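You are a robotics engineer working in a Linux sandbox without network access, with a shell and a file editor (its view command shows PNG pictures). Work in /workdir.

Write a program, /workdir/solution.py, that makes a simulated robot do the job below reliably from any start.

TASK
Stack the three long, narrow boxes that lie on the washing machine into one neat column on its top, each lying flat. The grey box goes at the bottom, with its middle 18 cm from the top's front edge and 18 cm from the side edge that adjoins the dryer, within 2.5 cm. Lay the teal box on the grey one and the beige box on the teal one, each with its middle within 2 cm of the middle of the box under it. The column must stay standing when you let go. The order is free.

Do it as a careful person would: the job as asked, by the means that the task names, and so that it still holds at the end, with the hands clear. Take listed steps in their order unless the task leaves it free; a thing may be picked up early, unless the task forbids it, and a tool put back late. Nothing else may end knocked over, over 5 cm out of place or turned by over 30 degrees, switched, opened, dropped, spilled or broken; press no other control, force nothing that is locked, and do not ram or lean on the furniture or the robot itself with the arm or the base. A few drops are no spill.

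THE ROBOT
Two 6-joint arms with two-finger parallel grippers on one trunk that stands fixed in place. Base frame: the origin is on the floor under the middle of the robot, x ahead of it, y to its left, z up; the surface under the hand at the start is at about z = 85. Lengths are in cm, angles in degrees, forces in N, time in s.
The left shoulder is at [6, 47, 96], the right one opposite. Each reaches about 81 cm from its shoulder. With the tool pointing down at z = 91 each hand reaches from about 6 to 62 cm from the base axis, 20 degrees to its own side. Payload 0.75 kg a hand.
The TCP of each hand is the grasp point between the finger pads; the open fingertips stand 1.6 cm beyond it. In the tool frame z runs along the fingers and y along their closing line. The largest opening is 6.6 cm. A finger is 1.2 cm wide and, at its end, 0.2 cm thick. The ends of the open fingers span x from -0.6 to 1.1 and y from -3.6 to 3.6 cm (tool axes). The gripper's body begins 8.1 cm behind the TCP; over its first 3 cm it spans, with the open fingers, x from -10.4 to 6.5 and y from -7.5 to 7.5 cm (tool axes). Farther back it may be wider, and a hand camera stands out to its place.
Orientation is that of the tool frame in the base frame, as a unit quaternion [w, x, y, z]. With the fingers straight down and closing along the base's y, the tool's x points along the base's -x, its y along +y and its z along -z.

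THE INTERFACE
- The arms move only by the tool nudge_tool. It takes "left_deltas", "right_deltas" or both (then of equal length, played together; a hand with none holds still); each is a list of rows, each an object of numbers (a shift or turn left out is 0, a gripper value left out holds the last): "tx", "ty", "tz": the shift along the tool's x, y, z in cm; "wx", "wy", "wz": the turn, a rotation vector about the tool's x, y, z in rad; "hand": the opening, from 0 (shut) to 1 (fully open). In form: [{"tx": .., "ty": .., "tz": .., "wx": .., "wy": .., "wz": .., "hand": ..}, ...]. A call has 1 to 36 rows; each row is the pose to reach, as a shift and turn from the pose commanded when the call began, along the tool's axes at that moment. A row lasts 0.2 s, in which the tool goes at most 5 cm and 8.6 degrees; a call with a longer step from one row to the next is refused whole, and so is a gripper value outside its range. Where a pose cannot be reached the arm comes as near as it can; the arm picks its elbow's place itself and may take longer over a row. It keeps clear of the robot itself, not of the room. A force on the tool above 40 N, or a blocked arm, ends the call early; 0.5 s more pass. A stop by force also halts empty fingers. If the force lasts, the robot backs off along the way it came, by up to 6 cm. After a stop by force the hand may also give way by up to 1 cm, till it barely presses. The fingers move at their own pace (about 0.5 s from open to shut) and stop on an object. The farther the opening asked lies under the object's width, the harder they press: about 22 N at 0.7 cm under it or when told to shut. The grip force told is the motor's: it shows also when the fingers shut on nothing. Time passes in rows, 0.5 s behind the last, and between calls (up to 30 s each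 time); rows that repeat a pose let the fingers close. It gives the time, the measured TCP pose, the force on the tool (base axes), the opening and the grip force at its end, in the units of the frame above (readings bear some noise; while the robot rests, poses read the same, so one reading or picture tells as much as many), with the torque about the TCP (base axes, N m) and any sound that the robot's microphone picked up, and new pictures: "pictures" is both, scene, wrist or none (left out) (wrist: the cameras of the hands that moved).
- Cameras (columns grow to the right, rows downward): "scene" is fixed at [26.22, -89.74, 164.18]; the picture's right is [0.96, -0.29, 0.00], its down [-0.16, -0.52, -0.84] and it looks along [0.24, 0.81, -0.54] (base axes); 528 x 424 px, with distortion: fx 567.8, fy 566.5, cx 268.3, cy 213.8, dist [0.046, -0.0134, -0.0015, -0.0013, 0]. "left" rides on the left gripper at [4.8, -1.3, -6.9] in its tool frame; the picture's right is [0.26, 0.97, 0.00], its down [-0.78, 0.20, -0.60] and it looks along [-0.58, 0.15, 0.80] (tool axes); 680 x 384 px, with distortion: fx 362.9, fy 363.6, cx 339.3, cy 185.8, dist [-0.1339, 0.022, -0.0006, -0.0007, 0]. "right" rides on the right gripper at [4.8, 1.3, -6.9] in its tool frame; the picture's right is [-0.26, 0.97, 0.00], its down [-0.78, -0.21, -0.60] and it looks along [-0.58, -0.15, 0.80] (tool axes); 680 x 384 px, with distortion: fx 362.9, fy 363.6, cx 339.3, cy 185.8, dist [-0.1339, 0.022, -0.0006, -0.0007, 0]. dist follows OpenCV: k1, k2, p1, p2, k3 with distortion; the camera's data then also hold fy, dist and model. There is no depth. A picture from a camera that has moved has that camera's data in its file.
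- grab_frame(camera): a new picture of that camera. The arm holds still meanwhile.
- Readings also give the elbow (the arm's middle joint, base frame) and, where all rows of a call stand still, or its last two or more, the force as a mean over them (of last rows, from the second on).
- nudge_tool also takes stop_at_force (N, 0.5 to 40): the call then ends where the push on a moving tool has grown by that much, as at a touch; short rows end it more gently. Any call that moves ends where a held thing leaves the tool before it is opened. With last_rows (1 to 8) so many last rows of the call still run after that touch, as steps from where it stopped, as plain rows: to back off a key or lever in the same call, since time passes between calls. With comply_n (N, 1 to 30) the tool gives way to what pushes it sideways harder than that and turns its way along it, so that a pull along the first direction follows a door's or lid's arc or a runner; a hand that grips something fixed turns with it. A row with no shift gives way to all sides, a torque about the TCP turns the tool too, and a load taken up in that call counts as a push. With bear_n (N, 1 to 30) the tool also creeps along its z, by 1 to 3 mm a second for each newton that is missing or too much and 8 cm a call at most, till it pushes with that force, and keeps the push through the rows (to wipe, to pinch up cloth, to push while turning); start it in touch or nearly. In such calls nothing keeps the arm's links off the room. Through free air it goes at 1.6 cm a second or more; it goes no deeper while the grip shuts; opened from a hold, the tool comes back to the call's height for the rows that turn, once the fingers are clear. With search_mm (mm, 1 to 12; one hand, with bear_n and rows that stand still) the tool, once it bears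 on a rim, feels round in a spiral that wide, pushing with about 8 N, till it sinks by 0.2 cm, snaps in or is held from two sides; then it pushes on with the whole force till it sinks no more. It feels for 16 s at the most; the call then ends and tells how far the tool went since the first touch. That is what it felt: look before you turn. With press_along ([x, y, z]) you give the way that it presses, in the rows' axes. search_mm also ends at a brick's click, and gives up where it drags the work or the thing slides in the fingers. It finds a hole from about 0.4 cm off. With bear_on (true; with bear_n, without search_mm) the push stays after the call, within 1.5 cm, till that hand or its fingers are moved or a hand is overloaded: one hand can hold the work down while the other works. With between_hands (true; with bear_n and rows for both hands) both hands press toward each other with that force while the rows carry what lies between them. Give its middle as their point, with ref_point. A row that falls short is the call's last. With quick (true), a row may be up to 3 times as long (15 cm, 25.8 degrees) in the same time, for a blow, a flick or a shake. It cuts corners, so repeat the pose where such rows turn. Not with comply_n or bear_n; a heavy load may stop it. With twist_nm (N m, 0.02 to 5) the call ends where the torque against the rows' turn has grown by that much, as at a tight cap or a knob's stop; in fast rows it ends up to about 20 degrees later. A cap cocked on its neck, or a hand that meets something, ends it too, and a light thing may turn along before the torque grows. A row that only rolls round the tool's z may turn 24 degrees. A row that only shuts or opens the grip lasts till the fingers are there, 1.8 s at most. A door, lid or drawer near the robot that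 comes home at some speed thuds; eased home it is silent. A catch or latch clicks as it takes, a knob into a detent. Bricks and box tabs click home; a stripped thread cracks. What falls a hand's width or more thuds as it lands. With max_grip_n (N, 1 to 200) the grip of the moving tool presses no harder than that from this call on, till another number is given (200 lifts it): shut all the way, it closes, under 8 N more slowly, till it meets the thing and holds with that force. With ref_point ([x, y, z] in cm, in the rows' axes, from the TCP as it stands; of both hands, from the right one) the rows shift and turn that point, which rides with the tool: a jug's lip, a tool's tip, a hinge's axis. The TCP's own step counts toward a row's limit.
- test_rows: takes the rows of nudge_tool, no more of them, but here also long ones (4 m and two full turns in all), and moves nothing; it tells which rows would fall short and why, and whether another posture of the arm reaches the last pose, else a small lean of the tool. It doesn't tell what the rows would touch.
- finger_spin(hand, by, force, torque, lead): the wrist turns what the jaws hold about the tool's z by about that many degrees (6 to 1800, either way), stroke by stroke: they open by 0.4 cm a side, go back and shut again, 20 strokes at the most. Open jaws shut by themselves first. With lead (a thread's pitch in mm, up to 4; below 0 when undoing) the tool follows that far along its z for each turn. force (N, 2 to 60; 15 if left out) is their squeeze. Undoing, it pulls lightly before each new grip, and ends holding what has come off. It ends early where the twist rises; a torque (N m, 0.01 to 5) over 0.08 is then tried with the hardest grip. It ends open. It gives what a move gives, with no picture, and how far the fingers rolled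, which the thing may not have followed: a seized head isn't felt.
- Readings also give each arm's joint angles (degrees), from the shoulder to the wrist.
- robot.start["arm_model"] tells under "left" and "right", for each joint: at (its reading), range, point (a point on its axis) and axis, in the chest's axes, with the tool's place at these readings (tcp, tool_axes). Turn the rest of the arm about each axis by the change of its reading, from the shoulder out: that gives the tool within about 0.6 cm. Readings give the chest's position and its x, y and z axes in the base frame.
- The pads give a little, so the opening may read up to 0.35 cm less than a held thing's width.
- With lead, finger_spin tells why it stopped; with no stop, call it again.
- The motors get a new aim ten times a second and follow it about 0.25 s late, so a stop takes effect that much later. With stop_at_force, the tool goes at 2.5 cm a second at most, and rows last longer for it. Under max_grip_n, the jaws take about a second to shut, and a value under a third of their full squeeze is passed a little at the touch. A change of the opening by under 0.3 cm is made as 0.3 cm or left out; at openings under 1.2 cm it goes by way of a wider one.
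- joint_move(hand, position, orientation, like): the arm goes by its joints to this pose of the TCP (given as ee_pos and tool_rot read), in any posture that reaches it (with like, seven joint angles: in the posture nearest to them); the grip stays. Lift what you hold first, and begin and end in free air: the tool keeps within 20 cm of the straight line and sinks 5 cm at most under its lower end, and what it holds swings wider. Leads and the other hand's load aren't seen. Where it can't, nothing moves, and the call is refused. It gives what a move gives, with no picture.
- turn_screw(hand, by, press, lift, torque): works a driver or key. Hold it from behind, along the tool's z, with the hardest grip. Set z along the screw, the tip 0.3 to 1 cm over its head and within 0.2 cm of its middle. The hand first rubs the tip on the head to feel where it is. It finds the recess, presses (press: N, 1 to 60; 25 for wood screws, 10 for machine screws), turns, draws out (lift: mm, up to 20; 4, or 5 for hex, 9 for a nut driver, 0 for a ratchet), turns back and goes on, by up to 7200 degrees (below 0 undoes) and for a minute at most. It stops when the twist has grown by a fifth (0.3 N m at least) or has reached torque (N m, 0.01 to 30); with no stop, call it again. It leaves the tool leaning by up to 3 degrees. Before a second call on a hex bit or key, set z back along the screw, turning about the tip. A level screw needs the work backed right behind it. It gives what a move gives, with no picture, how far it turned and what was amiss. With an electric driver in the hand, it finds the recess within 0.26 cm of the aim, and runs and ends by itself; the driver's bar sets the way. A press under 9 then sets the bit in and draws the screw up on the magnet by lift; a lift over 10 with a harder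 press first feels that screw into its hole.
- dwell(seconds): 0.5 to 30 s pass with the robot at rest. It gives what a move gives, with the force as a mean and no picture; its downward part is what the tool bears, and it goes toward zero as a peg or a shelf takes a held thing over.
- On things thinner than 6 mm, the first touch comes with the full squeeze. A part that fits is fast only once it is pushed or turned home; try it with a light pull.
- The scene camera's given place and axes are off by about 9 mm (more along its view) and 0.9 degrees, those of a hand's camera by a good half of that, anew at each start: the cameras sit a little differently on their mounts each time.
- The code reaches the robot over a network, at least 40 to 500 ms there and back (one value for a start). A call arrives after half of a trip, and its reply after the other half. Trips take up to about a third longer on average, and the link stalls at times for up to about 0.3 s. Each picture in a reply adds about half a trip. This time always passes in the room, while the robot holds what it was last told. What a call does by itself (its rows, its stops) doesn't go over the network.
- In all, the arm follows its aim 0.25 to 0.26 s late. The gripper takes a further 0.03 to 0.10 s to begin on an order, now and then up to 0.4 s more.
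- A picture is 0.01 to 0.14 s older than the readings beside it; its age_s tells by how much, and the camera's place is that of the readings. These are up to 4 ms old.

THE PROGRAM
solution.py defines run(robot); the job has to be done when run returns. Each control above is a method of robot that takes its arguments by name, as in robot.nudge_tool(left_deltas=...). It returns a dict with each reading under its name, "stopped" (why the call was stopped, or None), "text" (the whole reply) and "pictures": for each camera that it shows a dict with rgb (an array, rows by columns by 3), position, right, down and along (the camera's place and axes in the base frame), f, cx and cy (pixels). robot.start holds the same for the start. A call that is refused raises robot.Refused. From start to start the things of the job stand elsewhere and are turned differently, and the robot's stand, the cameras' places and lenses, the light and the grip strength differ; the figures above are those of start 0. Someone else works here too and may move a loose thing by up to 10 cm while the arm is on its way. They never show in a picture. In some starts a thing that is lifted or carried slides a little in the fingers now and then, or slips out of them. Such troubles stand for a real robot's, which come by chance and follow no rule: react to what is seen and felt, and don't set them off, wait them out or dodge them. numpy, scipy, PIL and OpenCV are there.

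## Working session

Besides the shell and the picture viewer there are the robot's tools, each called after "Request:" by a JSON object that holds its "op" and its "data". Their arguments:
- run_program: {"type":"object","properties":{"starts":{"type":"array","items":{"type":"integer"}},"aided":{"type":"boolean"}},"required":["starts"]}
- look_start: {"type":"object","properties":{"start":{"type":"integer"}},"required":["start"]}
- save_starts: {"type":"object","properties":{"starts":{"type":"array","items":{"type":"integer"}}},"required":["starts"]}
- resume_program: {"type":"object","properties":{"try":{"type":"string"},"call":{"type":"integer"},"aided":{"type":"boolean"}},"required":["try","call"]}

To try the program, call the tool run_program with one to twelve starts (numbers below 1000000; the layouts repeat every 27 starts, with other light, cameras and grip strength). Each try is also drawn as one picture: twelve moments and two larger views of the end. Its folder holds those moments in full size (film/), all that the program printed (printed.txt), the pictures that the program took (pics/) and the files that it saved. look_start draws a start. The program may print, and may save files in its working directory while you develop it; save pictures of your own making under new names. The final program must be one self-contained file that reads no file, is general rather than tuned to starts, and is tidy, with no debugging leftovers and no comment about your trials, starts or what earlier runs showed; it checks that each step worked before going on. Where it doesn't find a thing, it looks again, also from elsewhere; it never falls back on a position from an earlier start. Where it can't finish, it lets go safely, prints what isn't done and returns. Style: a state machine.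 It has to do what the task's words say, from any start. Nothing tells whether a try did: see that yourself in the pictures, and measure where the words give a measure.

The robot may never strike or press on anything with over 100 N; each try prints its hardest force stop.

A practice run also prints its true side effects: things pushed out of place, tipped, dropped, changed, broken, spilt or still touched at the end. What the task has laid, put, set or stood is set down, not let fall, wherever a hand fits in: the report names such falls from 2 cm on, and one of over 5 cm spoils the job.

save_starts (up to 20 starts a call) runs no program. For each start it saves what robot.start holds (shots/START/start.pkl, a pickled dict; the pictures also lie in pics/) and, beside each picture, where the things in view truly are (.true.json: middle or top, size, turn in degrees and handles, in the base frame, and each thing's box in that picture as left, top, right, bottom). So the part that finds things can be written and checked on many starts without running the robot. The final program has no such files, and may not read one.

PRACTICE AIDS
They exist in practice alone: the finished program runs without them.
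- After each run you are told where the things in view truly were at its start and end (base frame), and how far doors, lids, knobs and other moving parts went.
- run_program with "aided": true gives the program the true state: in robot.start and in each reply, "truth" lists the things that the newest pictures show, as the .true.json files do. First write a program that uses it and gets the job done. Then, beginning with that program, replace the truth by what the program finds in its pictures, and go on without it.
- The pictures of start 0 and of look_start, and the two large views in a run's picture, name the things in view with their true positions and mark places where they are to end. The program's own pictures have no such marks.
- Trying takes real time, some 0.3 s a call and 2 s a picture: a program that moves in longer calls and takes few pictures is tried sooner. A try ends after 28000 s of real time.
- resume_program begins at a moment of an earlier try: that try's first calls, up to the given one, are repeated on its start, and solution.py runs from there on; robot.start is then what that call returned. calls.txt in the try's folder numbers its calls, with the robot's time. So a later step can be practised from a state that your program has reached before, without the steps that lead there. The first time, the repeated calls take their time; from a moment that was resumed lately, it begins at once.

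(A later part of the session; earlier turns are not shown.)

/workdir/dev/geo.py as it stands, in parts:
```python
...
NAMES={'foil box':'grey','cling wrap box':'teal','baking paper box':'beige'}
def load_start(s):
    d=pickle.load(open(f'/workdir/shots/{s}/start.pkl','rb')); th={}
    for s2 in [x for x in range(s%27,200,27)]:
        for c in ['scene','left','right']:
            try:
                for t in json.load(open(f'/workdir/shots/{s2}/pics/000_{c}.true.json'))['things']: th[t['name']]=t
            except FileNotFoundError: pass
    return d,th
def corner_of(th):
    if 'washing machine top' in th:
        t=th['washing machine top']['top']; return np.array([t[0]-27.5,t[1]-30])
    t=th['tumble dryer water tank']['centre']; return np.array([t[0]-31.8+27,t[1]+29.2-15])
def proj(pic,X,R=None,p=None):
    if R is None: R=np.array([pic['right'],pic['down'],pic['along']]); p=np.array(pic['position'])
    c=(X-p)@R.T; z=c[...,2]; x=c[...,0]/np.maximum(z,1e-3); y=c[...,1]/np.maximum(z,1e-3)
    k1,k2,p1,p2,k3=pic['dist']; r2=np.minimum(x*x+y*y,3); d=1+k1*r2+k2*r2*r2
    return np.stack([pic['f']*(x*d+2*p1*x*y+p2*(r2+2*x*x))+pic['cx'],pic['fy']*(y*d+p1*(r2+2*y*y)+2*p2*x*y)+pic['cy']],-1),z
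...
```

View /workdir/z.png

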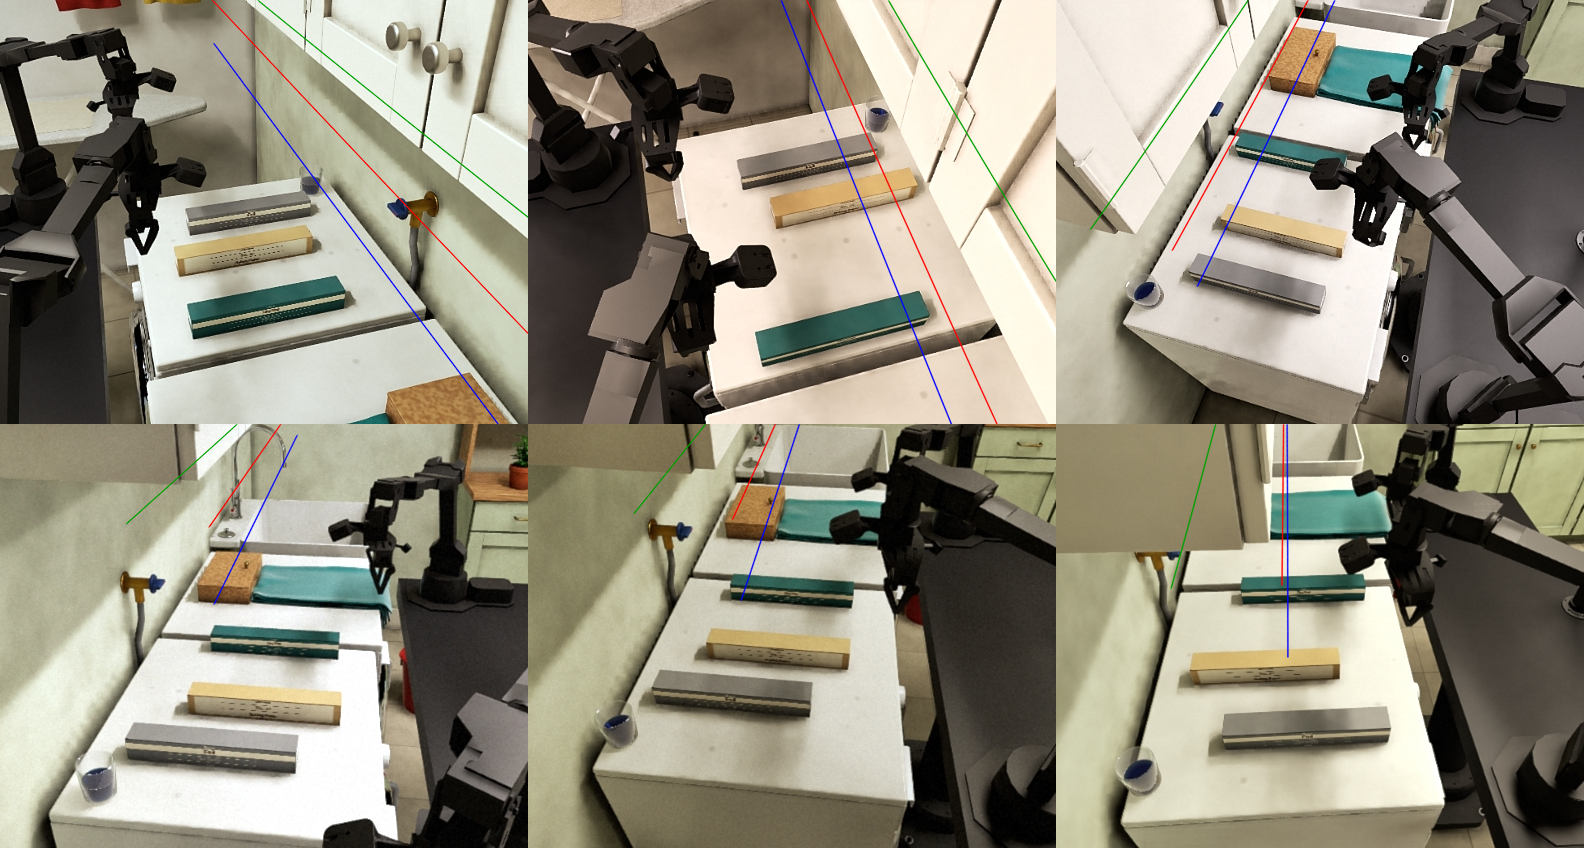

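```bash
mkdir -p /workdir/src; cd /workdir/src; cat > p1_base.py <<'E'
"""Stack three long boxes (grey, teal, beige) into a column on a washing machine.

Seeing:   the edges of the boxes, of the machine's top and of the fingers are
          fitted to the pictures.  This also corrects the poses of the cameras,
          and so of the hands.
Planning: the column stands near the end of the arms' reach, so each move picks
          an arm and a slant of the hand.  A box that no arm can bring in one go
          is first put down where one can.
Acting:   a state machine moves one box at a time, looks again after each move
          and goes on from what it sees.

Lengths are in cm and angles in rad.  Poses are 4 x 4 matrices in the base frame.
"""
from collections import namedtuple
from enum import Enum, auto

import cv2
import numpy as np
from scipy.spatial.transform import Rotation

DEG = np.pi / 180
UP = np.array([0.0, 0.0, 1.0])

# The job
ORDER = ("grey", "teal", "beige")
FROM_FRONT = FROM_SIDE = 18.0
TOLERANCE = (2.5, 2.0, 2.0)
BOX_HALF = np.array([15.5, 2.5, 2.5])
BOX_HEIGHT = 2 * BOX_HALF[2]
TOP_HALF = np.array([27.5, 30.0, 0.0])
TOP_Z = 85.0

# The robot
FINGERS_DOWN = np.diag([-1.0, 1.0, -1.0])
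FULL_OPENING = 6.6
HAND_LENGTH = 20.0      # from the wrist's centre to the TCP
REACH = 60.0            # from the shoulder to the wrist's centre, elbow still a little bent
SAG = 2.7               # how far a loaded hand trails its command on the way up
GRIP_FORCE = 13.0       # holds a carton without denting it
FINGER_OUTLINE = np.array([[1.46, 4.55, -1.0], [0.98, 3.29, 1.6],
                           [-0.04, 3.27, 1.6], [-1.62, 3.69, -3.0]])


# --------------------------------------------------------------------------- geometry

def frame(rotation=np.eye(3), origin=(0.0, 0.0, 0.0)):
    pose = np.eye(4)
    pose[:3, :3], pose[:3, 3] = rotation, origin
    return pose


def turn(vector):
    return Rotation.from_rotvec(vector).as_matrix()


def flat_pose(x, y, z, yaw):
    return frame(turn(yaw * UP), (x, y, z))


def yaw_of(pose):
    return np.arctan2(pose[1, 0], pose[0, 0])


def tilt_of(pose):
    return np.arccos(np.clip(pose[2, 2], -1.0, 1.0))


def skew_between(a, b):
    """The angle between the long axes of two boxes, seen from above."""
    return abs((yaw_of(a) - yaw_of(b) + np.pi / 2) % np.pi - np.pi / 2)


def offset_between(a, b):
    return np.linalg.norm(a[:2, 3] - b[:2, 3])


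def level_z(level):
    """The height of the middle of a box that has so many boxes under it."""
    return TOP_Z + (level + 0.5) * BOX_HEIGHT


def level_of(pose):
    return int(round((pose[2, 3] - level_z(0)) / BOX_HEIGHT))


def transform(pose, points):
    return points @ pose[:3, :3].T + pose[:3, 3]


def to_local(pose, points):
    return (points - pose[:3, 3]) @ pose[:3, :3]


def displaced(pose, step):
    """The pose shifted by step[:3] and turned about its own origin by step[3:]."""
    return frame(turn(step[3:]) @ pose[:3, :3], pose[:3, 3] + step[:3])


def displacement(a, b):
    """The step that takes pose a to pose b."""
    return np.r_[b[:3, 3] - a[:3, 3], Rotation.from_matrix(b[:3, :3] @ a[:3, :3].T).as_rotvec()]


def shifted(pose, vector):
    return frame(pose[:3, :3], pose[:3, 3] + vector)


def between(a, b, share):
    return displaced(a, share * displacement(a, b))


def unit(vectors):
    return vectors / (np.linalg.norm(vectors, axis=-1, keepdims=True) + 1e-12)


def ramp(values, low, high):
    return np.clip((values - low) / (high - low), 0.0, 1.0)


def spread(shift, angle):
    """Standard deviations of a pose that is free in all six ways."""
    return np.array([shift] * 3 + [angle] * 3)


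def flat_spread(shift, angle):
    """Standard deviations of a pose that can only slide and turn on a level surface."""
    return np.array([shift, shift, 1e-4, 1e-6, 1e-6, angle])


FIXED = spread(1e-4, 1e-6)


def box_distance(pose, points, axes=3):
    """Signed distance of points from a box; with axes=2, from its footprint."""
    beyond = (np.abs(to_local(pose, points)) - BOX_HALF)[..., :axes]
    return np.linalg.norm(np.maximum(beyond, 0.0), axis=-1) + np.minimum(beyond.max(axis=-1), 0.0)


BOX_RIM = np.array([[x, y, 0.0] for x in np.linspace(-1, 1, 21) for y in (-1, 0, 1)]) * BOX_HALF


def gap_between(a, b):
    """The gap between the footprints of two boxes, below zero where they overlap."""
    return min(box_distance(a, transform(b, BOX_RIM), 2).min(),
               box_distance(b, transform(a, BOX_RIM), 2).min())


E
cat > p2_see.py <<'E'
# --------------------------------------------------------------------------- edge models

def edge_samples(start, end, face, outward, count):
    """Rows of (point, direction, normal of the face, way out of the face) along an edge."""
    points = start + np.outer(np.linspace(0.08, 0.92, count), end - start)
    return np.stack(np.broadcast_arrays(points, unit(end - start), face, outward), axis=1)


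def cuboid_samples(half, faces, spacing):
    rows = []
    for face in faces:
        for outward in (*np.eye(3), *-np.eye(3)):
            if face @ outward == 0:
                along = np.cross(face, outward) * half
                middle = (face + outward) * half
                count = max(6, int(2 * np.linalg.norm(along) / spacing))
                rows.append(edge_samples(middle - along, middle + along, face, outward, count))
    return np.concatenate(rows)


def finger_corners(opening):
    """The outline of each finger as the hand's camera sees it, in the tool frame."""
    one = FINGER_OUTLINE + [0.0, (opening - FULL_OPENING) / 2, 0.0]
    return one, one * [1, -1, 1]


def finger_samples(opening):
    rows = []
    for corners in finger_corners(opening):
        for start, end in zip(corners, corners[1:]):
            outward = unit((start + end) / 2 - corners.mean(axis=0))
            rows.append(edge_samples(start, end, UP, outward, 14))
    return np.concatenate(rows)


BOX_SAMPLES = cuboid_samples(BOX_HALF, (*np.eye(3), *-np.eye(3)), 1.0)
TOP_SAMPLES = cuboid_samples(TOP_HALF, (UP,), 1.5)


class Placed:
    """Something whose pose is estimated: `prior` and `sigma` tell what is expected of it."""

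    def __init__(self, pose, sigma):
        self.expect(pose, sigma)

    def expect(self, pose, sigma):
        self.pose = self.prior = pose
        self.sigma = sigma


class Body(Placed):
    """A thing with straight edges; its name is that of the colour map in which it stands out."""

    def __init__(self, name, samples, pose, sigma):
        super().__init__(pose, sigma)
        self.name, self.samples = name, samples
        self.is_box = name in ORDER

    def hides(self, eye, points):
        """Which of the points lie behind this box, seen from the eye."""
        half = BOX_HALF + [0.3, 0.3, -0.15]
        start = to_local(self.pose, eye)
        ray = to_local(self.pose, points) - start + 1e-9
        a, b = (-half - start) / ray, (half - start) / ray
        enter, leave = np.minimum(a, b).max(axis=1), np.maximum(a, b).min(axis=1)
        return (enter < leave) & (enter < 1.0) & (leave > 0.0)


# --------------------------------------------------------------------------- pictures

Outline = namedtuple("Outline", "index points pixels normals")
Edges = namedtuple("Edges", "index points slopes offsets found")


def camera_pose(picture):
    axes = np.array([picture["right"], picture["down"], picture["along"]]).T
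    return frame(Rotation.from_matrix(axes).as_matrix(), picture["position"])


class View(Placed):
    """A picture with its camera, its colour maps and the pixels that the robot blocks."""

    def __init__(self, name, picture, pose, sigma):
        super().__init__(pose, sigma)
        self.name = name
        self.reported = camera_pose(picture)
        self.focal = np.array([picture["f"], picture.get("fy", picture["f"])])
        self.centre = np.array([picture["cx"], picture["cy"]])
        self.distortion = picture.get("dist", np.zeros(5))
        self.rgb = cv2.GaussianBlur(np.asarray(picture["rgb"], np.float32), (0, 0), 0.8)
        self.blocked = np.zeros(self.rgb.shape[:2], np.uint8)
        self.maps = {}

    def project(self, points):
        """Pixels of the points; those behind the camera land far outside the picture."""
        local = to_local(self.pose, points)
        depth = np.maximum(local[..., 2], 1e-3)
        x, y = np.clip(local[..., 0] / depth, -4, 4), np.clip(local[..., 1] / depth, -4, 4)
        k1, k2, p1, p2, k3 = self.distortion
        r2 = np.minimum(x * x + y * y, 2.0)
        radial = 1 + r2 * (k1 + r2 * (k2 + r2 * k3))
        bent = (x * radial + 2 * p1 * x * y + p2 * (r2 + 2 * x * x),
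                y * radial + 2 * p2 * x * y + p1 * (r2 + 2 * y * y))
        return np.stack(bent, axis=-1) * self.focal + self.centre

    @staticmethod
    def read(image, pixels, outside=0):
        """The image's values at a two-dimensional array of pixels."""
        return cv2.remap(image, pixels.astype(np.float32), None, cv2.INTER_LINEAR,
                         borderMode=cv2.BORDER_CONSTANT, borderValue=outside)

    def is_free(self, pixels):
        return self.read(self.blocked, pixels, outside=255) == 0

    def block_spheres(self, spheres):
        depths = to_local(self.pose, spheres[:, :3])[:, 2]
        for pixel, depth, radius in zip(self.project(spheres[:, :3]), depths, spheres[:, 3]):
            if depth > 2 * radius:
                size = int(self.focal[0] * radius / depth)
                cv2.circle(self.blocked, tuple(map(int, pixel)), size, 255, -1)

    def block_fingers(self, tool, opening):
        for corners in finger_corners(opening):
            upper, tip_a, tip_b, lower = self.project(transform(tool, corners))
            wedge = np.array([tip_a + 900 * unit(upper - tip_a), tip_a,
                              tip_b, tip_b + 900 * unit(lower - tip_b)]).astype(np.int32)
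            cv2.fillPoly(self.blocked, [wedge], 255)
            cv2.polylines(self.blocked, [wedge], True, 255, 11)

    def white(self, points):
        """The colour of the machine's top: that of the brighter ones among the points."""
        pixels = self.project(points)
        colours = self.read(self.rgb, pixels)[self.is_free(pixels)]
        if len(colours) < 100:
            colours = self.rgb[::4, ::4].reshape(-1, 3)
        brightness = colours.sum(axis=1)
        low, high = np.percentile(brightness, [70, 92])
        return np.median(colours[(brightness >= low) & (brightness <= high)], axis=0)

    def make_maps(self, white):
        """For each kind of thing, a map that drops by one or more across its outline."""
        red, green, blue = np.log((self.rgb + 10) / (white + 10)).astype(np.float32).transpose(2, 0, 1)
        teal = ramp(green - red, 0.1, 0.4)
        beige = ramp(red - blue, 0.15, 0.38)
        neutral = (1 - teal) * (1 - ramp(red - blue, 0.22, 0.38))
        self.maps = {"teal": teal, "beige": beige, "grey": neutral * np.clip(-green, 0, 2) / 0.3,
                     "top": blue / 0.12, "fingers": np.clip(-green, 0.5, 1.6) / 0.4}
        self.likeness = {"teal": teal, "beige": beige, "top": ramp(blue, -0.25, -0.1),
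                         "grey": neutral * ramp(-green, 0.12, 0.3) * (1 - ramp(-green, 1.3, 1.7))}

    def outline(self, body, bodies):
        """The samples on a body's silhouette that no other box hides."""
        rows = body.samples @ body.pose[:3, :3].T
        points, eye = rows[:, 0] + body.pose[:3, 3], self.pose[:3, 3]
        keep = to_local(self.pose, points)[:, 2] > 1.0
        if body.is_box:
            facing = np.einsum("nk,njk->nj", eye - points, rows[:, 2:])
            keep &= (facing[:, 0] > 0) & (facing[:, 1] <= 0)
        for other in bodies:
            if other.is_box and other.name != body.name:
                keep &= ~other.hides(eye, points)
        index = np.flatnonzero(keep)
        rows, points = rows[index], points[index]
        pixels = self.project(points)
        normals = unit(self.project(points + 0.05 * rows[:, 1]) - pixels)[:, ::-1] * [1, -1]
        outward = self.project(points + 0.05 * rows[:, 3]) - pixels
        return Outline(index, points, pixels, normals * np.sign((normals * outward).sum(axis=1))[:, None])

    def contrast(self, name, pixels, normals, width):
        """How well the samples of each trial outline part the thing from its surroundings."""
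        inner, outer = pixels - width * normals, pixels + width * normals
        drop = self.read(self.maps[name], inner) - self.read(self.maps[name], outer)
        return np.where(self.is_free(inner) & self.is_free(outer), np.clip(drop, -0.3, 1.0), 0.4)

    def edges(self, body, bodies, radius):
        """The body's edges in the picture, within the radius (pixels) of where they are expected."""
        index, points, pixels, normals = self.outline(body, bodies)
        if not len(index):
            return Edges(index, points, points, np.zeros(0), np.zeros(0, bool))
        steps = np.arange(-radius - 2.0, radius + 2.01, 0.5)
        lines = pixels[:, None] + steps[:, None] * normals[:, None]
        colours, feature = self.read(self.rgb, lines), self.read(self.maps[body.name], lines)
        gate = np.clip(feature[:, :-6] - feature[:, 6:], 0.0, 0.4) / 0.4
        response = gate * np.linalg.norm(colours[:, 4:-2] - colours[:, 2:-4], axis=2)
        peak = response[:, 1:-1].argmax(axis=1) + 1
        before, best, after = (response[np.arange(len(peak)), peak + k] for k in (-1, 0, 1))
        found = (best >= before) & (best >= after) & (best > 2.5)
        fraction = 0.25 * (before - after) / np.minimum(before - 2 * best + after, -1e-6)
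        offsets = np.where(found, steps[peak + 3] + fraction, 0.0)
        slopes = np.stack([((self.project(points + 0.01 * axis) - pixels) * normals).sum(axis=1) / 0.01
                           for axis in np.eye(3)], axis=1)
        free = self.is_free(lines).all(axis=1)
        return Edges(index[free], points[free], slopes[free], offsets[free], found[free])


# --------------------------------------------------------------------------- fitting

Support = namedtuple("Support", "found visible")


def align(mover, views, bodies, others, widths=(12, 10, 8, 6, 5, 4, 3, 2), trials=400):
    """Search the pose of one view or body around its prior, from coarse to fine."""
    random = np.random.default_rng(0)
    mean, covariance = np.zeros(6), np.diag(mover.sigma ** 2)
    for width in widths:
        mover.pose = displaced(mover.prior, mean)
        steps = random.multivariate_normal(mean, covariance, trials)
        turns = turn(steps[:, 3:]) @ turn(mean[3:]).T
        origin, origins = mover.pose[:3, 3], mover.prior[:3, 3] + steps[:, None, :3]
        scores = -((steps / mover.sigma) ** 2).sum(axis=1)
        for view in views:
            for body in bodies:
                _, points, _, normals = view.outline(body, others)
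                if not len(points):
                    continue
                if mover is view:
                    points = (points - origins) @ turns + origin
                else:
                    points = (points - origin) @ turns.transpose(0, 2, 1) + origins
                scores += view.contrast(body.name, view.project(points), normals, width).sum(axis=1)
        best = steps[np.argsort(-scores)[:trials // 14]]
        mean = best.mean(axis=0)
        covariance = 1.6 * np.cov(best.T) + np.diag((0.02 * mover.sigma) ** 2)
    mover.pose = displaced(mover.prior, mean)


def refine(movers, views, bodies, others, radii=(3, 2, 2)):
    """Adjust the movers' poses together till the bodies' outlines lie on the pictures' edges."""
    weights = np.concatenate([mover.sigma ** -2.0 for mover in movers])
    for radius in radii:
        blocks, offsets = [np.zeros((0, len(weights)))], [np.zeros(0)]
        for view in views:
            for body in bodies:
                edges = view.edges(body, others, radius)
                points, slopes = edges.points[edges.found], edges.slopes[edges.found]
                block = np.zeros((len(points), len(movers), 6))
                for k, mover in enumerate(movers):
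                    if mover is view or mover is body:
                        rows = np.c_[slopes, np.cross(points - mover.pose[:3, 3], slopes)]
                        block[:, k] = rows if mover is body else -rows
                blocks.append(block.reshape(len(points), len(weights)))
                offsets.append(edges.offsets[edges.found])
        slopes, offsets = np.concatenate(blocks), np.concatenate(offsets)
        strayed = np.concatenate([displacement(mover.prior, mover.pose) for mover in movers])
        step = np.zeros(len(weights))
        for _ in range(4):
            weighted = slopes.T * (0.4 / (1 + (offsets - slopes @ step) ** 2))
            information = weighted @ slopes + np.diag(weights)
            step = np.linalg.solve(information, weighted @ offsets - weights * strayed)
        for mover, part in zip(movers, step.reshape(-1, 6)):
            mover.pose = displaced(mover.pose, part)
    for mover, part in zip(movers, np.sqrt(np.diag(np.linalg.inv(information))).reshape(-1, 6)):
        mover.doubt = part


def support(body, views, others, chosen=None):
    """How many of the body's visible samples (of the chosen ones, if given) lie on an edge."""
    found = visible = 0
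    for view in views:
        edges = view.edges(body, others, 2)
        counted = np.ones(len(edges.index), bool) if chosen is None else chosen[edges.index]
        found += int((edges.found & (np.abs(edges.offsets) < 1.5) & counted).sum())
        visible += int(counted.sum())
    return Support(found, visible)


def confirms(seen, share, count):
    return seen.found >= max(count, share * seen.visible)


CELL = 0.5
GRID = np.stack(np.meshgrid(np.arange(10, 100, CELL), np.arange(-60, 70, CELL), [0.0], indexing="ij"),
                axis=-1)[:, :, 0]


def likeness_at(name, views, points):
    """How much the points look like the named thing, averaged over the views that show them."""
    total, count = 0.003, 0.01
    for view in views:
        pixels = view.project(points)
        free = view.is_free(pixels)
        total, count = total + free * view.read(view.likeness[name], pixels), count + free
    return (total / count).astype(np.float32)


def box_kernel(yaw):
    """A filter that answers to a box's upper face with something else around it."""
    axis = np.arange(-20, 20.1, CELL)
    cells = np.stack(np.meshgrid(axis, axis, [0.0], indexing="ij"), axis=-1)[:, :, 0]
    along, across, _ = np.abs(cells @ turn(yaw * UP)).transpose(2, 0, 1)
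    inside = (along < BOX_HALF[0]) & (across < BOX_HALF[1] - 0.3)
    sides = (along < BOX_HALF[0]) & (np.abs(across - BOX_HALF[1] - 1.8) < 1.3)
    ends = (np.abs(along - BOX_HALF[0] - 1.8) < 1.3) & (across < BOX_HALF[1])
    return (inside / inside.sum() - 0.6 * sides / sides.sum() - 0.3 * ends / ends.sum()).astype(np.float32)


YAWS = np.arange(-88, 90, 4) * DEG
KERNELS = [box_kernel(yaw) for yaw in YAWS]


def search_box(name, views, level, count):
    """The likeliest places of a box that lies flat at this level."""
    likeness = likeness_at(name, views, GRID + (level_z(level) + BOX_HALF[2]) * UP)
    answers = np.array([cv2.filter2D(likeness, -1, kernel) for kernel in KERNELS])
    poses = []
    while len(poses) < count and answers.max() > 0.25:
        k, i, j = np.unravel_index(answers.argmax(), answers.shape)
        poses.append(flat_pose(*GRID[i, j, :2], level_z(level), YAWS[k]))
        answers[:, box_distance(poses[-1], GRID, 2) < 1.0] = 0.0
    return poses


E
cd ../dev; cat > t1.py <<'E'
import sys,time
exec(open('../src/p1_base.py').read()); exec(open('../src/p2_see.py').read())
from geo import NAMES, corner_of, load_start
import pickle
def tool_of(rep,h):
    q=rep[h+'_tool_rot']; return frame(Rotation.from_quat(np.r_[q[1:],q[0]]).as_matrix(),rep[h+'_ee_pos'])
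AHEAD=GRID[40:130:3,80:200:3]+TOP_Z*UP
def calib(rep,h):
    tool=tool_of(rep,h); pic=rep['pictures'][h]; nominal=np.linalg.inv(tool)@camera_pose(pic)
    v=View(h,pic,camera_pose(pic),FIXED); w=v.white(AHEAD); v.make_maps(w)
    v.expect(nominal,spread(0.45,0.3*DEG)); f=Body('fingers',finger_samples(rep[h+'_opening']),np.eye(4),FIXED)
    align(v,[v],[f],[],widths=(16,12,10,8,6,4,3,2)); refine([v],[v],[f],[])
    return v.pose,nominal,support(f,[v],[]),w
if __name__=='__main__':
    P,D,M=pickle.load(open('fing.pkl','rb')); E=[];S=[]
    for s in range(40):
        d,th=load_start(s)
        for k,h in enumerate(['left','right']):
            m,n,sup,w=calib(d,h); e=m[:3,3]-M[h][:3]-D[2*s+k,:3]; E.append(e); S.append(sup.found/sup.visible)
            if np.abs(e).max()>0.15 or S[-1]<0.75: print(s,h,e.round(2),sup)
    print(np.mean(E,0),np.std(E,0),np.percentile(S,[0,10,50]))
    for run in ['004_start0']:
        log=pickle.load(open(f'../runs/{run}/log.pkl','rb')); th={}; cal={h:calib(log[0][1],h) for h in ['left','right']}
        for i,(tag,rep,_) in enumerate(log):
            for t in rep.get('truth',[]): th[t['name']]=t
            for h in ['left','right']:
                if h not in rep.get('pictures',{}) or h+'_ee_pos' not in rep or any(th[n]['tilt'] for n in NAMES): continue
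                mount,nom,_,w=cal[h]; tool=tool_of(rep,h); t0=time.time()
                v=View(h,rep['pictures'][h],tool@mount,spread(0.6,2.2*DEG)); v.block_fingers(tool,rep[h+'_opening']); v.make_maps(w)
                B=[Body(NAMES[n],BOX_SAMPLES,flat_pose(*th[n]['centre'],th[n]['yaw']*DEG),FIXED) for n in NAMES]+[Body('top',TOP_SAMPLES,flat_pose(*(corner_of(th)+[27.5,30]),85,0),FIXED)]
                align(v,[v],B,B); refine([v],[v],B,B); true=v.pose@np.linalg.inv(mount); e=displacement(tool,true)
                print(i,tag,h,tool[:3,3].round(0),e[:3].round(2),(e[3:]/DEG).round(1),[tuple(support(b,[v],B)) for b in B],'%.2fs'%(time.time()-t0))
E
time python3 t1.py
```

```text
5 left [-0.07  0.37  0.65] Support(found=33, visible=84)
6 left [-0.08 -0.02 -0.43] Support(found=84, visible=84)
18 left [-0.13 -0.05 -0.55] Support(found=84, visible=84)
27 left [ 0.04 -0.04 -0.14] Support(found=61, visible=84)
27 right [-0.08  0.   -0.48] Support(found=84, visible=84)
31 left [-0.31 -0.29 -0.05] Support(found=0, visible=84)
[-0.00846863  0.00139071 -0.01604771] [0.04063298 0.05392776 0.12063877] [0.         0.97619048 1.        ]
0 start left [ 28.  22. 114.] [-0.09 -0.46 -0.01] [ 1.2 -1.8 -0.9] [(85, 86), (9, 9), (64, 69), (55, 65)] 0.11s
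0 start right [ 28.  -6. 107.] [-0.23  0.47  0.22] [ 0.6 -0.3 -1.7] [(4, 4), (49, 86), (17, 19), (53, 55)] 0.11s
1 over right [ 25. -15. 116.] [-0.36  0.46  0.11] [ 1.  -0.5 -1.7] [(4, 4), (56, 71), (27, 28), (47, 47)] 0.12s
2 over left [ 27.  22. 115.] [-0.13 -0.49 -0.  ] [ 1.1 -1.9 -0.9] [(86, 86), (8, 8), (58, 69), (56, 68)] 0.11s
3 over2 left [ 41.  27. 108.] [-0.02 -0.32  0.22] [ 1.5 -1.5 -1.1] [(62, 62), (3, 3), (16, 16), (42, 47)] 0.10s
4 hover left [ 49.  26. 100.] [-0.14 -0.26  0.27] [ 1.5 -1.6 -1.3] [(45, 45), (0, 0), (14, 14), (32, 36)] 0.09s
5 hover2 left [55. 27. 94.] [-0.27 -0.24  0.23] [ 1.5 -1.6 -1.5] [(42, 42), (0, 0), (4, 4), (16, 20)] 0.08s
11 small left [55. 27. 94.] [-0.31 -0.22  0.22] [ 1.5 -1.6 -1.5] [(42, 42), (0, 0), (4, 4), (17, 21)] 0.07s
12 down left [55. 27. 89.] [ 0.17 -0.25  0.22] [ 1.3 -1.2 -1.6] [(39, 43), (0, 0), (1, 2), (8, 12)] 0.06s
13 grip left [55. 27. 89.] [-0.47 -0.28  0.29] [ 1.2 -1.2 -1.3] [(40, 40), (0, 0), (0, 3), (4, 8)] 0.06s
18 set left [51. 27. 89.] [-0.51 -0.23  0.24] [ 1.4 -1.1 -2.2] [(39, 40), (0, 0), (3, 3), (3, 10)] 0.06s
22 open left [52. 27. 89.] [ 0.1  -0.26  0.24] [ 1.3 -1.2 -1.9] [(38, 42), (0, 0), (0, 1), (8, 12)] 0.06s
23 up left [51. 27. 95.] [-0.22 -0.24  0.23] [ 1.4 -1.5 -1.6] [(41, 41), (0, 0), (6, 7), (26, 30)] 0.08s
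24 look left [ 40.   9. 109.] [-0.19 -0.08  0.06] [ 0.2 -1.8 -1.2] [(59, 60), (11, 17), (54, 63), (43, 57)] 0.12s
25 far left [48.  7. 99.] [-0.12 -0.24  0.12] [ 0.8 -1.9 -1.5] [(14, 30), (7, 13), (41, 41), (35, 35)] 0.09s
26 far left [46.  2. 98.] [ 0.09 -0.29  0.18] [ 0.9 -1.6 -1.3] [(25, 25), (13, 23), (40, 40), (33, 33)] 0.09s
27 back left [ 29.  33. 112.] [ 0.04 -0.15  0.31] [ 1.2 -1.5 -1. ] [(44, 77), (0, 0), (19, 19), (55, 60)] 0.11s
28 over2 right [ 36.  -8. 108.] [-0.34  0.46  0.23] [ 0.9 -0.4 -1.5] [(13, 13), (66, 66), (23, 23), (45, 45)] 0.11s
29 hover2 right [50. -8. 95.] [-0.49  0.25  0.16] [ 1.  -0.6 -1.3] [(0, 0), (42, 42), (9, 9), (32, 32)] 0.08s
30 over right [ 25. -15. 115.] [-0.38  0.38  0.04] [ 1.1 -0.5 -1.6] [(0, 0), (56, 69), (26, 28), (46, 46)] 0.11s
real	0m5.379s
user	0m4.899s
sys	0m0.538s
```

```bash
cd /workdir; ls -la . src dev runs; cat src/p1_base.py
```

```text
.:
total 10348
drwxr-xr-x  8 agent agent    4096 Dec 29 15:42 .
drwxr-xr-x 22 root  root     4096 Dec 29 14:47 ..
drwxr-xr-x  2 agent agent    4096 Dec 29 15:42 dev
-rw-r--r--  1 agent agent 2687312 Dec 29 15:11 m_right0.png
-rw-r--r--  1 agent agent 2872155 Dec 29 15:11 m_scene0.png
-rw-r--r--  1 agent agent 2904977 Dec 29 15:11 m_scene1.png
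-rw-r--r--  1 agent agent    1118 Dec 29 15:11 mosaic.py
drwxr-xr-x  2 agent agent    4096 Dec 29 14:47 pics
drwxr-xr-x  6 agent agent    4096 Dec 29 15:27 runs
drwxr-xr-x 42 agent agent    4096 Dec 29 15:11 shots
-rw-r--r--  1 agent agent    3795 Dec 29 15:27 solution.py
drwxr-xr-x  2 agent agent    4096 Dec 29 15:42 src
drwxr-xr-x  3 agent agent    4096 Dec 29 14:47 start0
-rw-r--r--  1 agent agent     572 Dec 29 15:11 summ.py
-rw-r--r--  1 agent agent 2074707 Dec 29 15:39 z.png

dev:
total 3448
drwxr-xr-x 2 agent agent    4096 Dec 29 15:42 .
drwxr-xr-x 8 agent agent    4096 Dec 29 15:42 ..
-rw-r--r-- 1 agent agent 3468954 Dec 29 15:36 cams.pkl
-rw-r--r-- 1 agent agent    2651 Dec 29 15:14 e1.py
-rw-r--r-- 1 agent agent    1666 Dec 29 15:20 e2.py
-rw-r--r-- 1 agent agent    1722 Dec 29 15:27 e3.py
-rw-r--r-- 1 agent agent    2073 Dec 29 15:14 explib.py
-rw-r--r-- 1 agent agent    4298 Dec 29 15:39 fing.pkl
-rw-r--r-- 1 agent agent    3851 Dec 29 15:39 fing.py
-rw-r--r-- 1 agent agent    5295 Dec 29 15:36 fit0.py
-rw-r--r-- 1 agent agent    2159 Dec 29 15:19 geo.py
-rw-r--r-- 1 agent agent     787 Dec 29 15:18 show.py
-rw-r--r-- 1 agent agent    1751 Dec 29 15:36 st.py
-rw-r--r-- 1 agent agent    2249 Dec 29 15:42 t1.py

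runs:
total 24
drwxr-xr-x 6 agent agent 4096 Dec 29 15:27 .
drwxr-xr-x 8 agent agent 4096 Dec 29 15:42 ..
drwxr-xr-x 3 agent agent 4096 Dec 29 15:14 003_start11
drwxr-xr-x 4 agent agent 4096 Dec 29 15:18 004_start0
drwxr-xr-x 4 agent agent 4096 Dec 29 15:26 005_start0
drwxr-xr-x 4 agent agent 4096 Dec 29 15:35 006_start0

src:
total 32
drwxr-xr-x 2 agent agent  4096 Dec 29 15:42 .
drwxr-xr-x 8 agent agent  4096 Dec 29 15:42 ..
-rw-r--r-- 1 agent agent  4447 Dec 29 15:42 p1_base.py
-rw-r--r-- 1 agent agent 15052 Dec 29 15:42 p2_see.py
"""Stack three long boxes (grey, teal, beige) into a column on a washing machine.

Seeing:   the edges of the boxes, of the machine's top and of the fingers are
          fitted to the pictures.  This also corrects the poses of the cameras,
          and so of the hands.
Planning: the column stands near the end of the arms' reach, so each move picks
          an arm and a slant of the hand.  A box that no arm can bring in one go
          is first put down where one can.
Acting:   a state machine moves one box at a time, looks again after each move
          and goes on from what it sees.

Lengths are in cm and angles in rad.  Poses are 4 x 4 matrices in the base frame.
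"""
from collections import namedtuple
from enum import Enum, auto

import cv2
import numpy as np
from scipy.spatial.transform import Rotation

DEG = np.pi / 180
UP = np.array([0.0, 0.0, 1.0])

# The job
ORDER = ("grey", "teal", "beige")
FROM_FRONT = FROM_SIDE = 18.0
TOLERANCE = (2.5, 2.0, 2.0)
BOX_HALF = np.array([15.5, 2.5, 2.5])
BOX_HEIGHT = 2 * BOX_HALF[2]
TOP_HALF = np.array([27.5, 30.0, 0.0])
TOP_Z = 85.0

# The robot
FINGERS_DOWN = np.diag([-1.0, 1.0, -1.0])
FULL_OPENING = 6.6
HAND_LENGTH = 20.0      # from the wrist's centre to the TCP
REACH = 60.0            # from the shoulder to the wrist's centre, elbow still a little bent
SAG = 2.7               # how far a loaded hand trails its command on the way up
GRIP_FORCE = 13.0       # holds a carton without denting it
FINGER_OUTLINE = np.array([[1.46, 4.55, -1.0], [0.98, 3.29, 1.6],
                           [-0.04, 3.27, 1.6], [-1.62, 3.69, -3.0]])


# --------------------------------------------------------------------------- geometry

def frame(rotation=np.eye(3), origin=(0.0, 0.0, 0.0)):
    pose = np.eye(4)
    pose[:3, :3], pose[:3, 3] = rotation, origin
    return pose


def turn(vector):
    return Rotation.from_rotvec(vector).as_matrix()


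def flat_pose(x, y, z, yaw):
    return frame(turn(yaw * UP), (x, y, z))


def yaw_of(pose):
    return np.arctan2(pose[1, 0], pose[0, 0])


def tilt_of(pose):
    return np.arccos(np.clip(pose[2, 2], -1.0, 1.0))


def skew_between(a, b):
    """The angle between the long axes of two boxes, seen from above."""
    return abs((yaw_of(a) - yaw_of(b) + np.pi / 2) % np.pi - np.pi / 2)


def offset_between(a, b):
    return np.linalg.norm(a[:2, 3] - b[:2, 3])


def level_z(level):
    """The height of the middle of a box that has so many boxes under it."""
    return TOP_Z + (level + 0.5) * BOX_HEIGHT


def level_of(pose):
    return int(round((pose[2, 3] - level_z(0)) / BOX_HEIGHT))


def transform(pose, points):
    return points @ pose[:3, :3].T + pose[:3, 3]


def to_local(pose, points):
    return (points - pose[:3, 3]) @ pose[:3, :3]


def displaced(pose, step):
    """The pose shifted by step[:3] and turned about its own origin by step[3:]."""
    return frame(turn(step[3:]) @ pose[:3, :3], pose[:3, 3] + step[:3])


def displacement(a, b):
    """The step that takes pose a to pose b."""
    return np.r_[b[:3, 3] - a[:3, 3], Rotation.from_matrix(b[:3, :3] @ a[:3, :3].T).as_rotvec()]


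def shifted(pose, vector):
    return frame(pose[:3, :3], pose[:3, 3] + vector)


def between(a, b, share):
    return displaced(a, share * displacement(a, b))


def unit(vectors):
    return vectors / (np.linalg.norm(vectors, axis=-1, keepdims=True) + 1e-12)


def ramp(values, low, high):
    return np.clip((values - low) / (high - low), 0.0, 1.0)


def spread(shift, angle):
    """Standard deviations of a pose that is free in all six ways."""
    return np.array([shift] * 3 + [angle] * 3)


def flat_spread(shift, angle):
    """Standard deviations of a pose that can only slide and turn on a level surface."""
    return np.array([shift, shift, 1e-4, 1e-6, 1e-6, angle])


FIXED = spread(1e-4, 1e-6)


def box_distance(pose, points, axes=3):
    """Signed distance of points from a box; with axes=2, from its footprint."""
    beyond = (np.abs(to_local(pose, points)) - BOX_HALF)[..., :axes]
    return np.linalg.norm(np.maximum(beyond, 0.0), axis=-1) + np.minimum(beyond.max(axis=-1), 0.0)


BOX_RIM = np.array([[x, y, 0.0] for x in np.linspace(-1, 1, 21) for y in (-1, 0, 1)]) * BOX_HALF


def gap_between(a, b):
    """The gap between the footprints of two boxes, below zero where they overlap."""
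    return min(box_distance(a, transform(b, BOX_RIM), 2).min(),
               box_distance(b, transform(a, BOX_RIM), 2).min())
```

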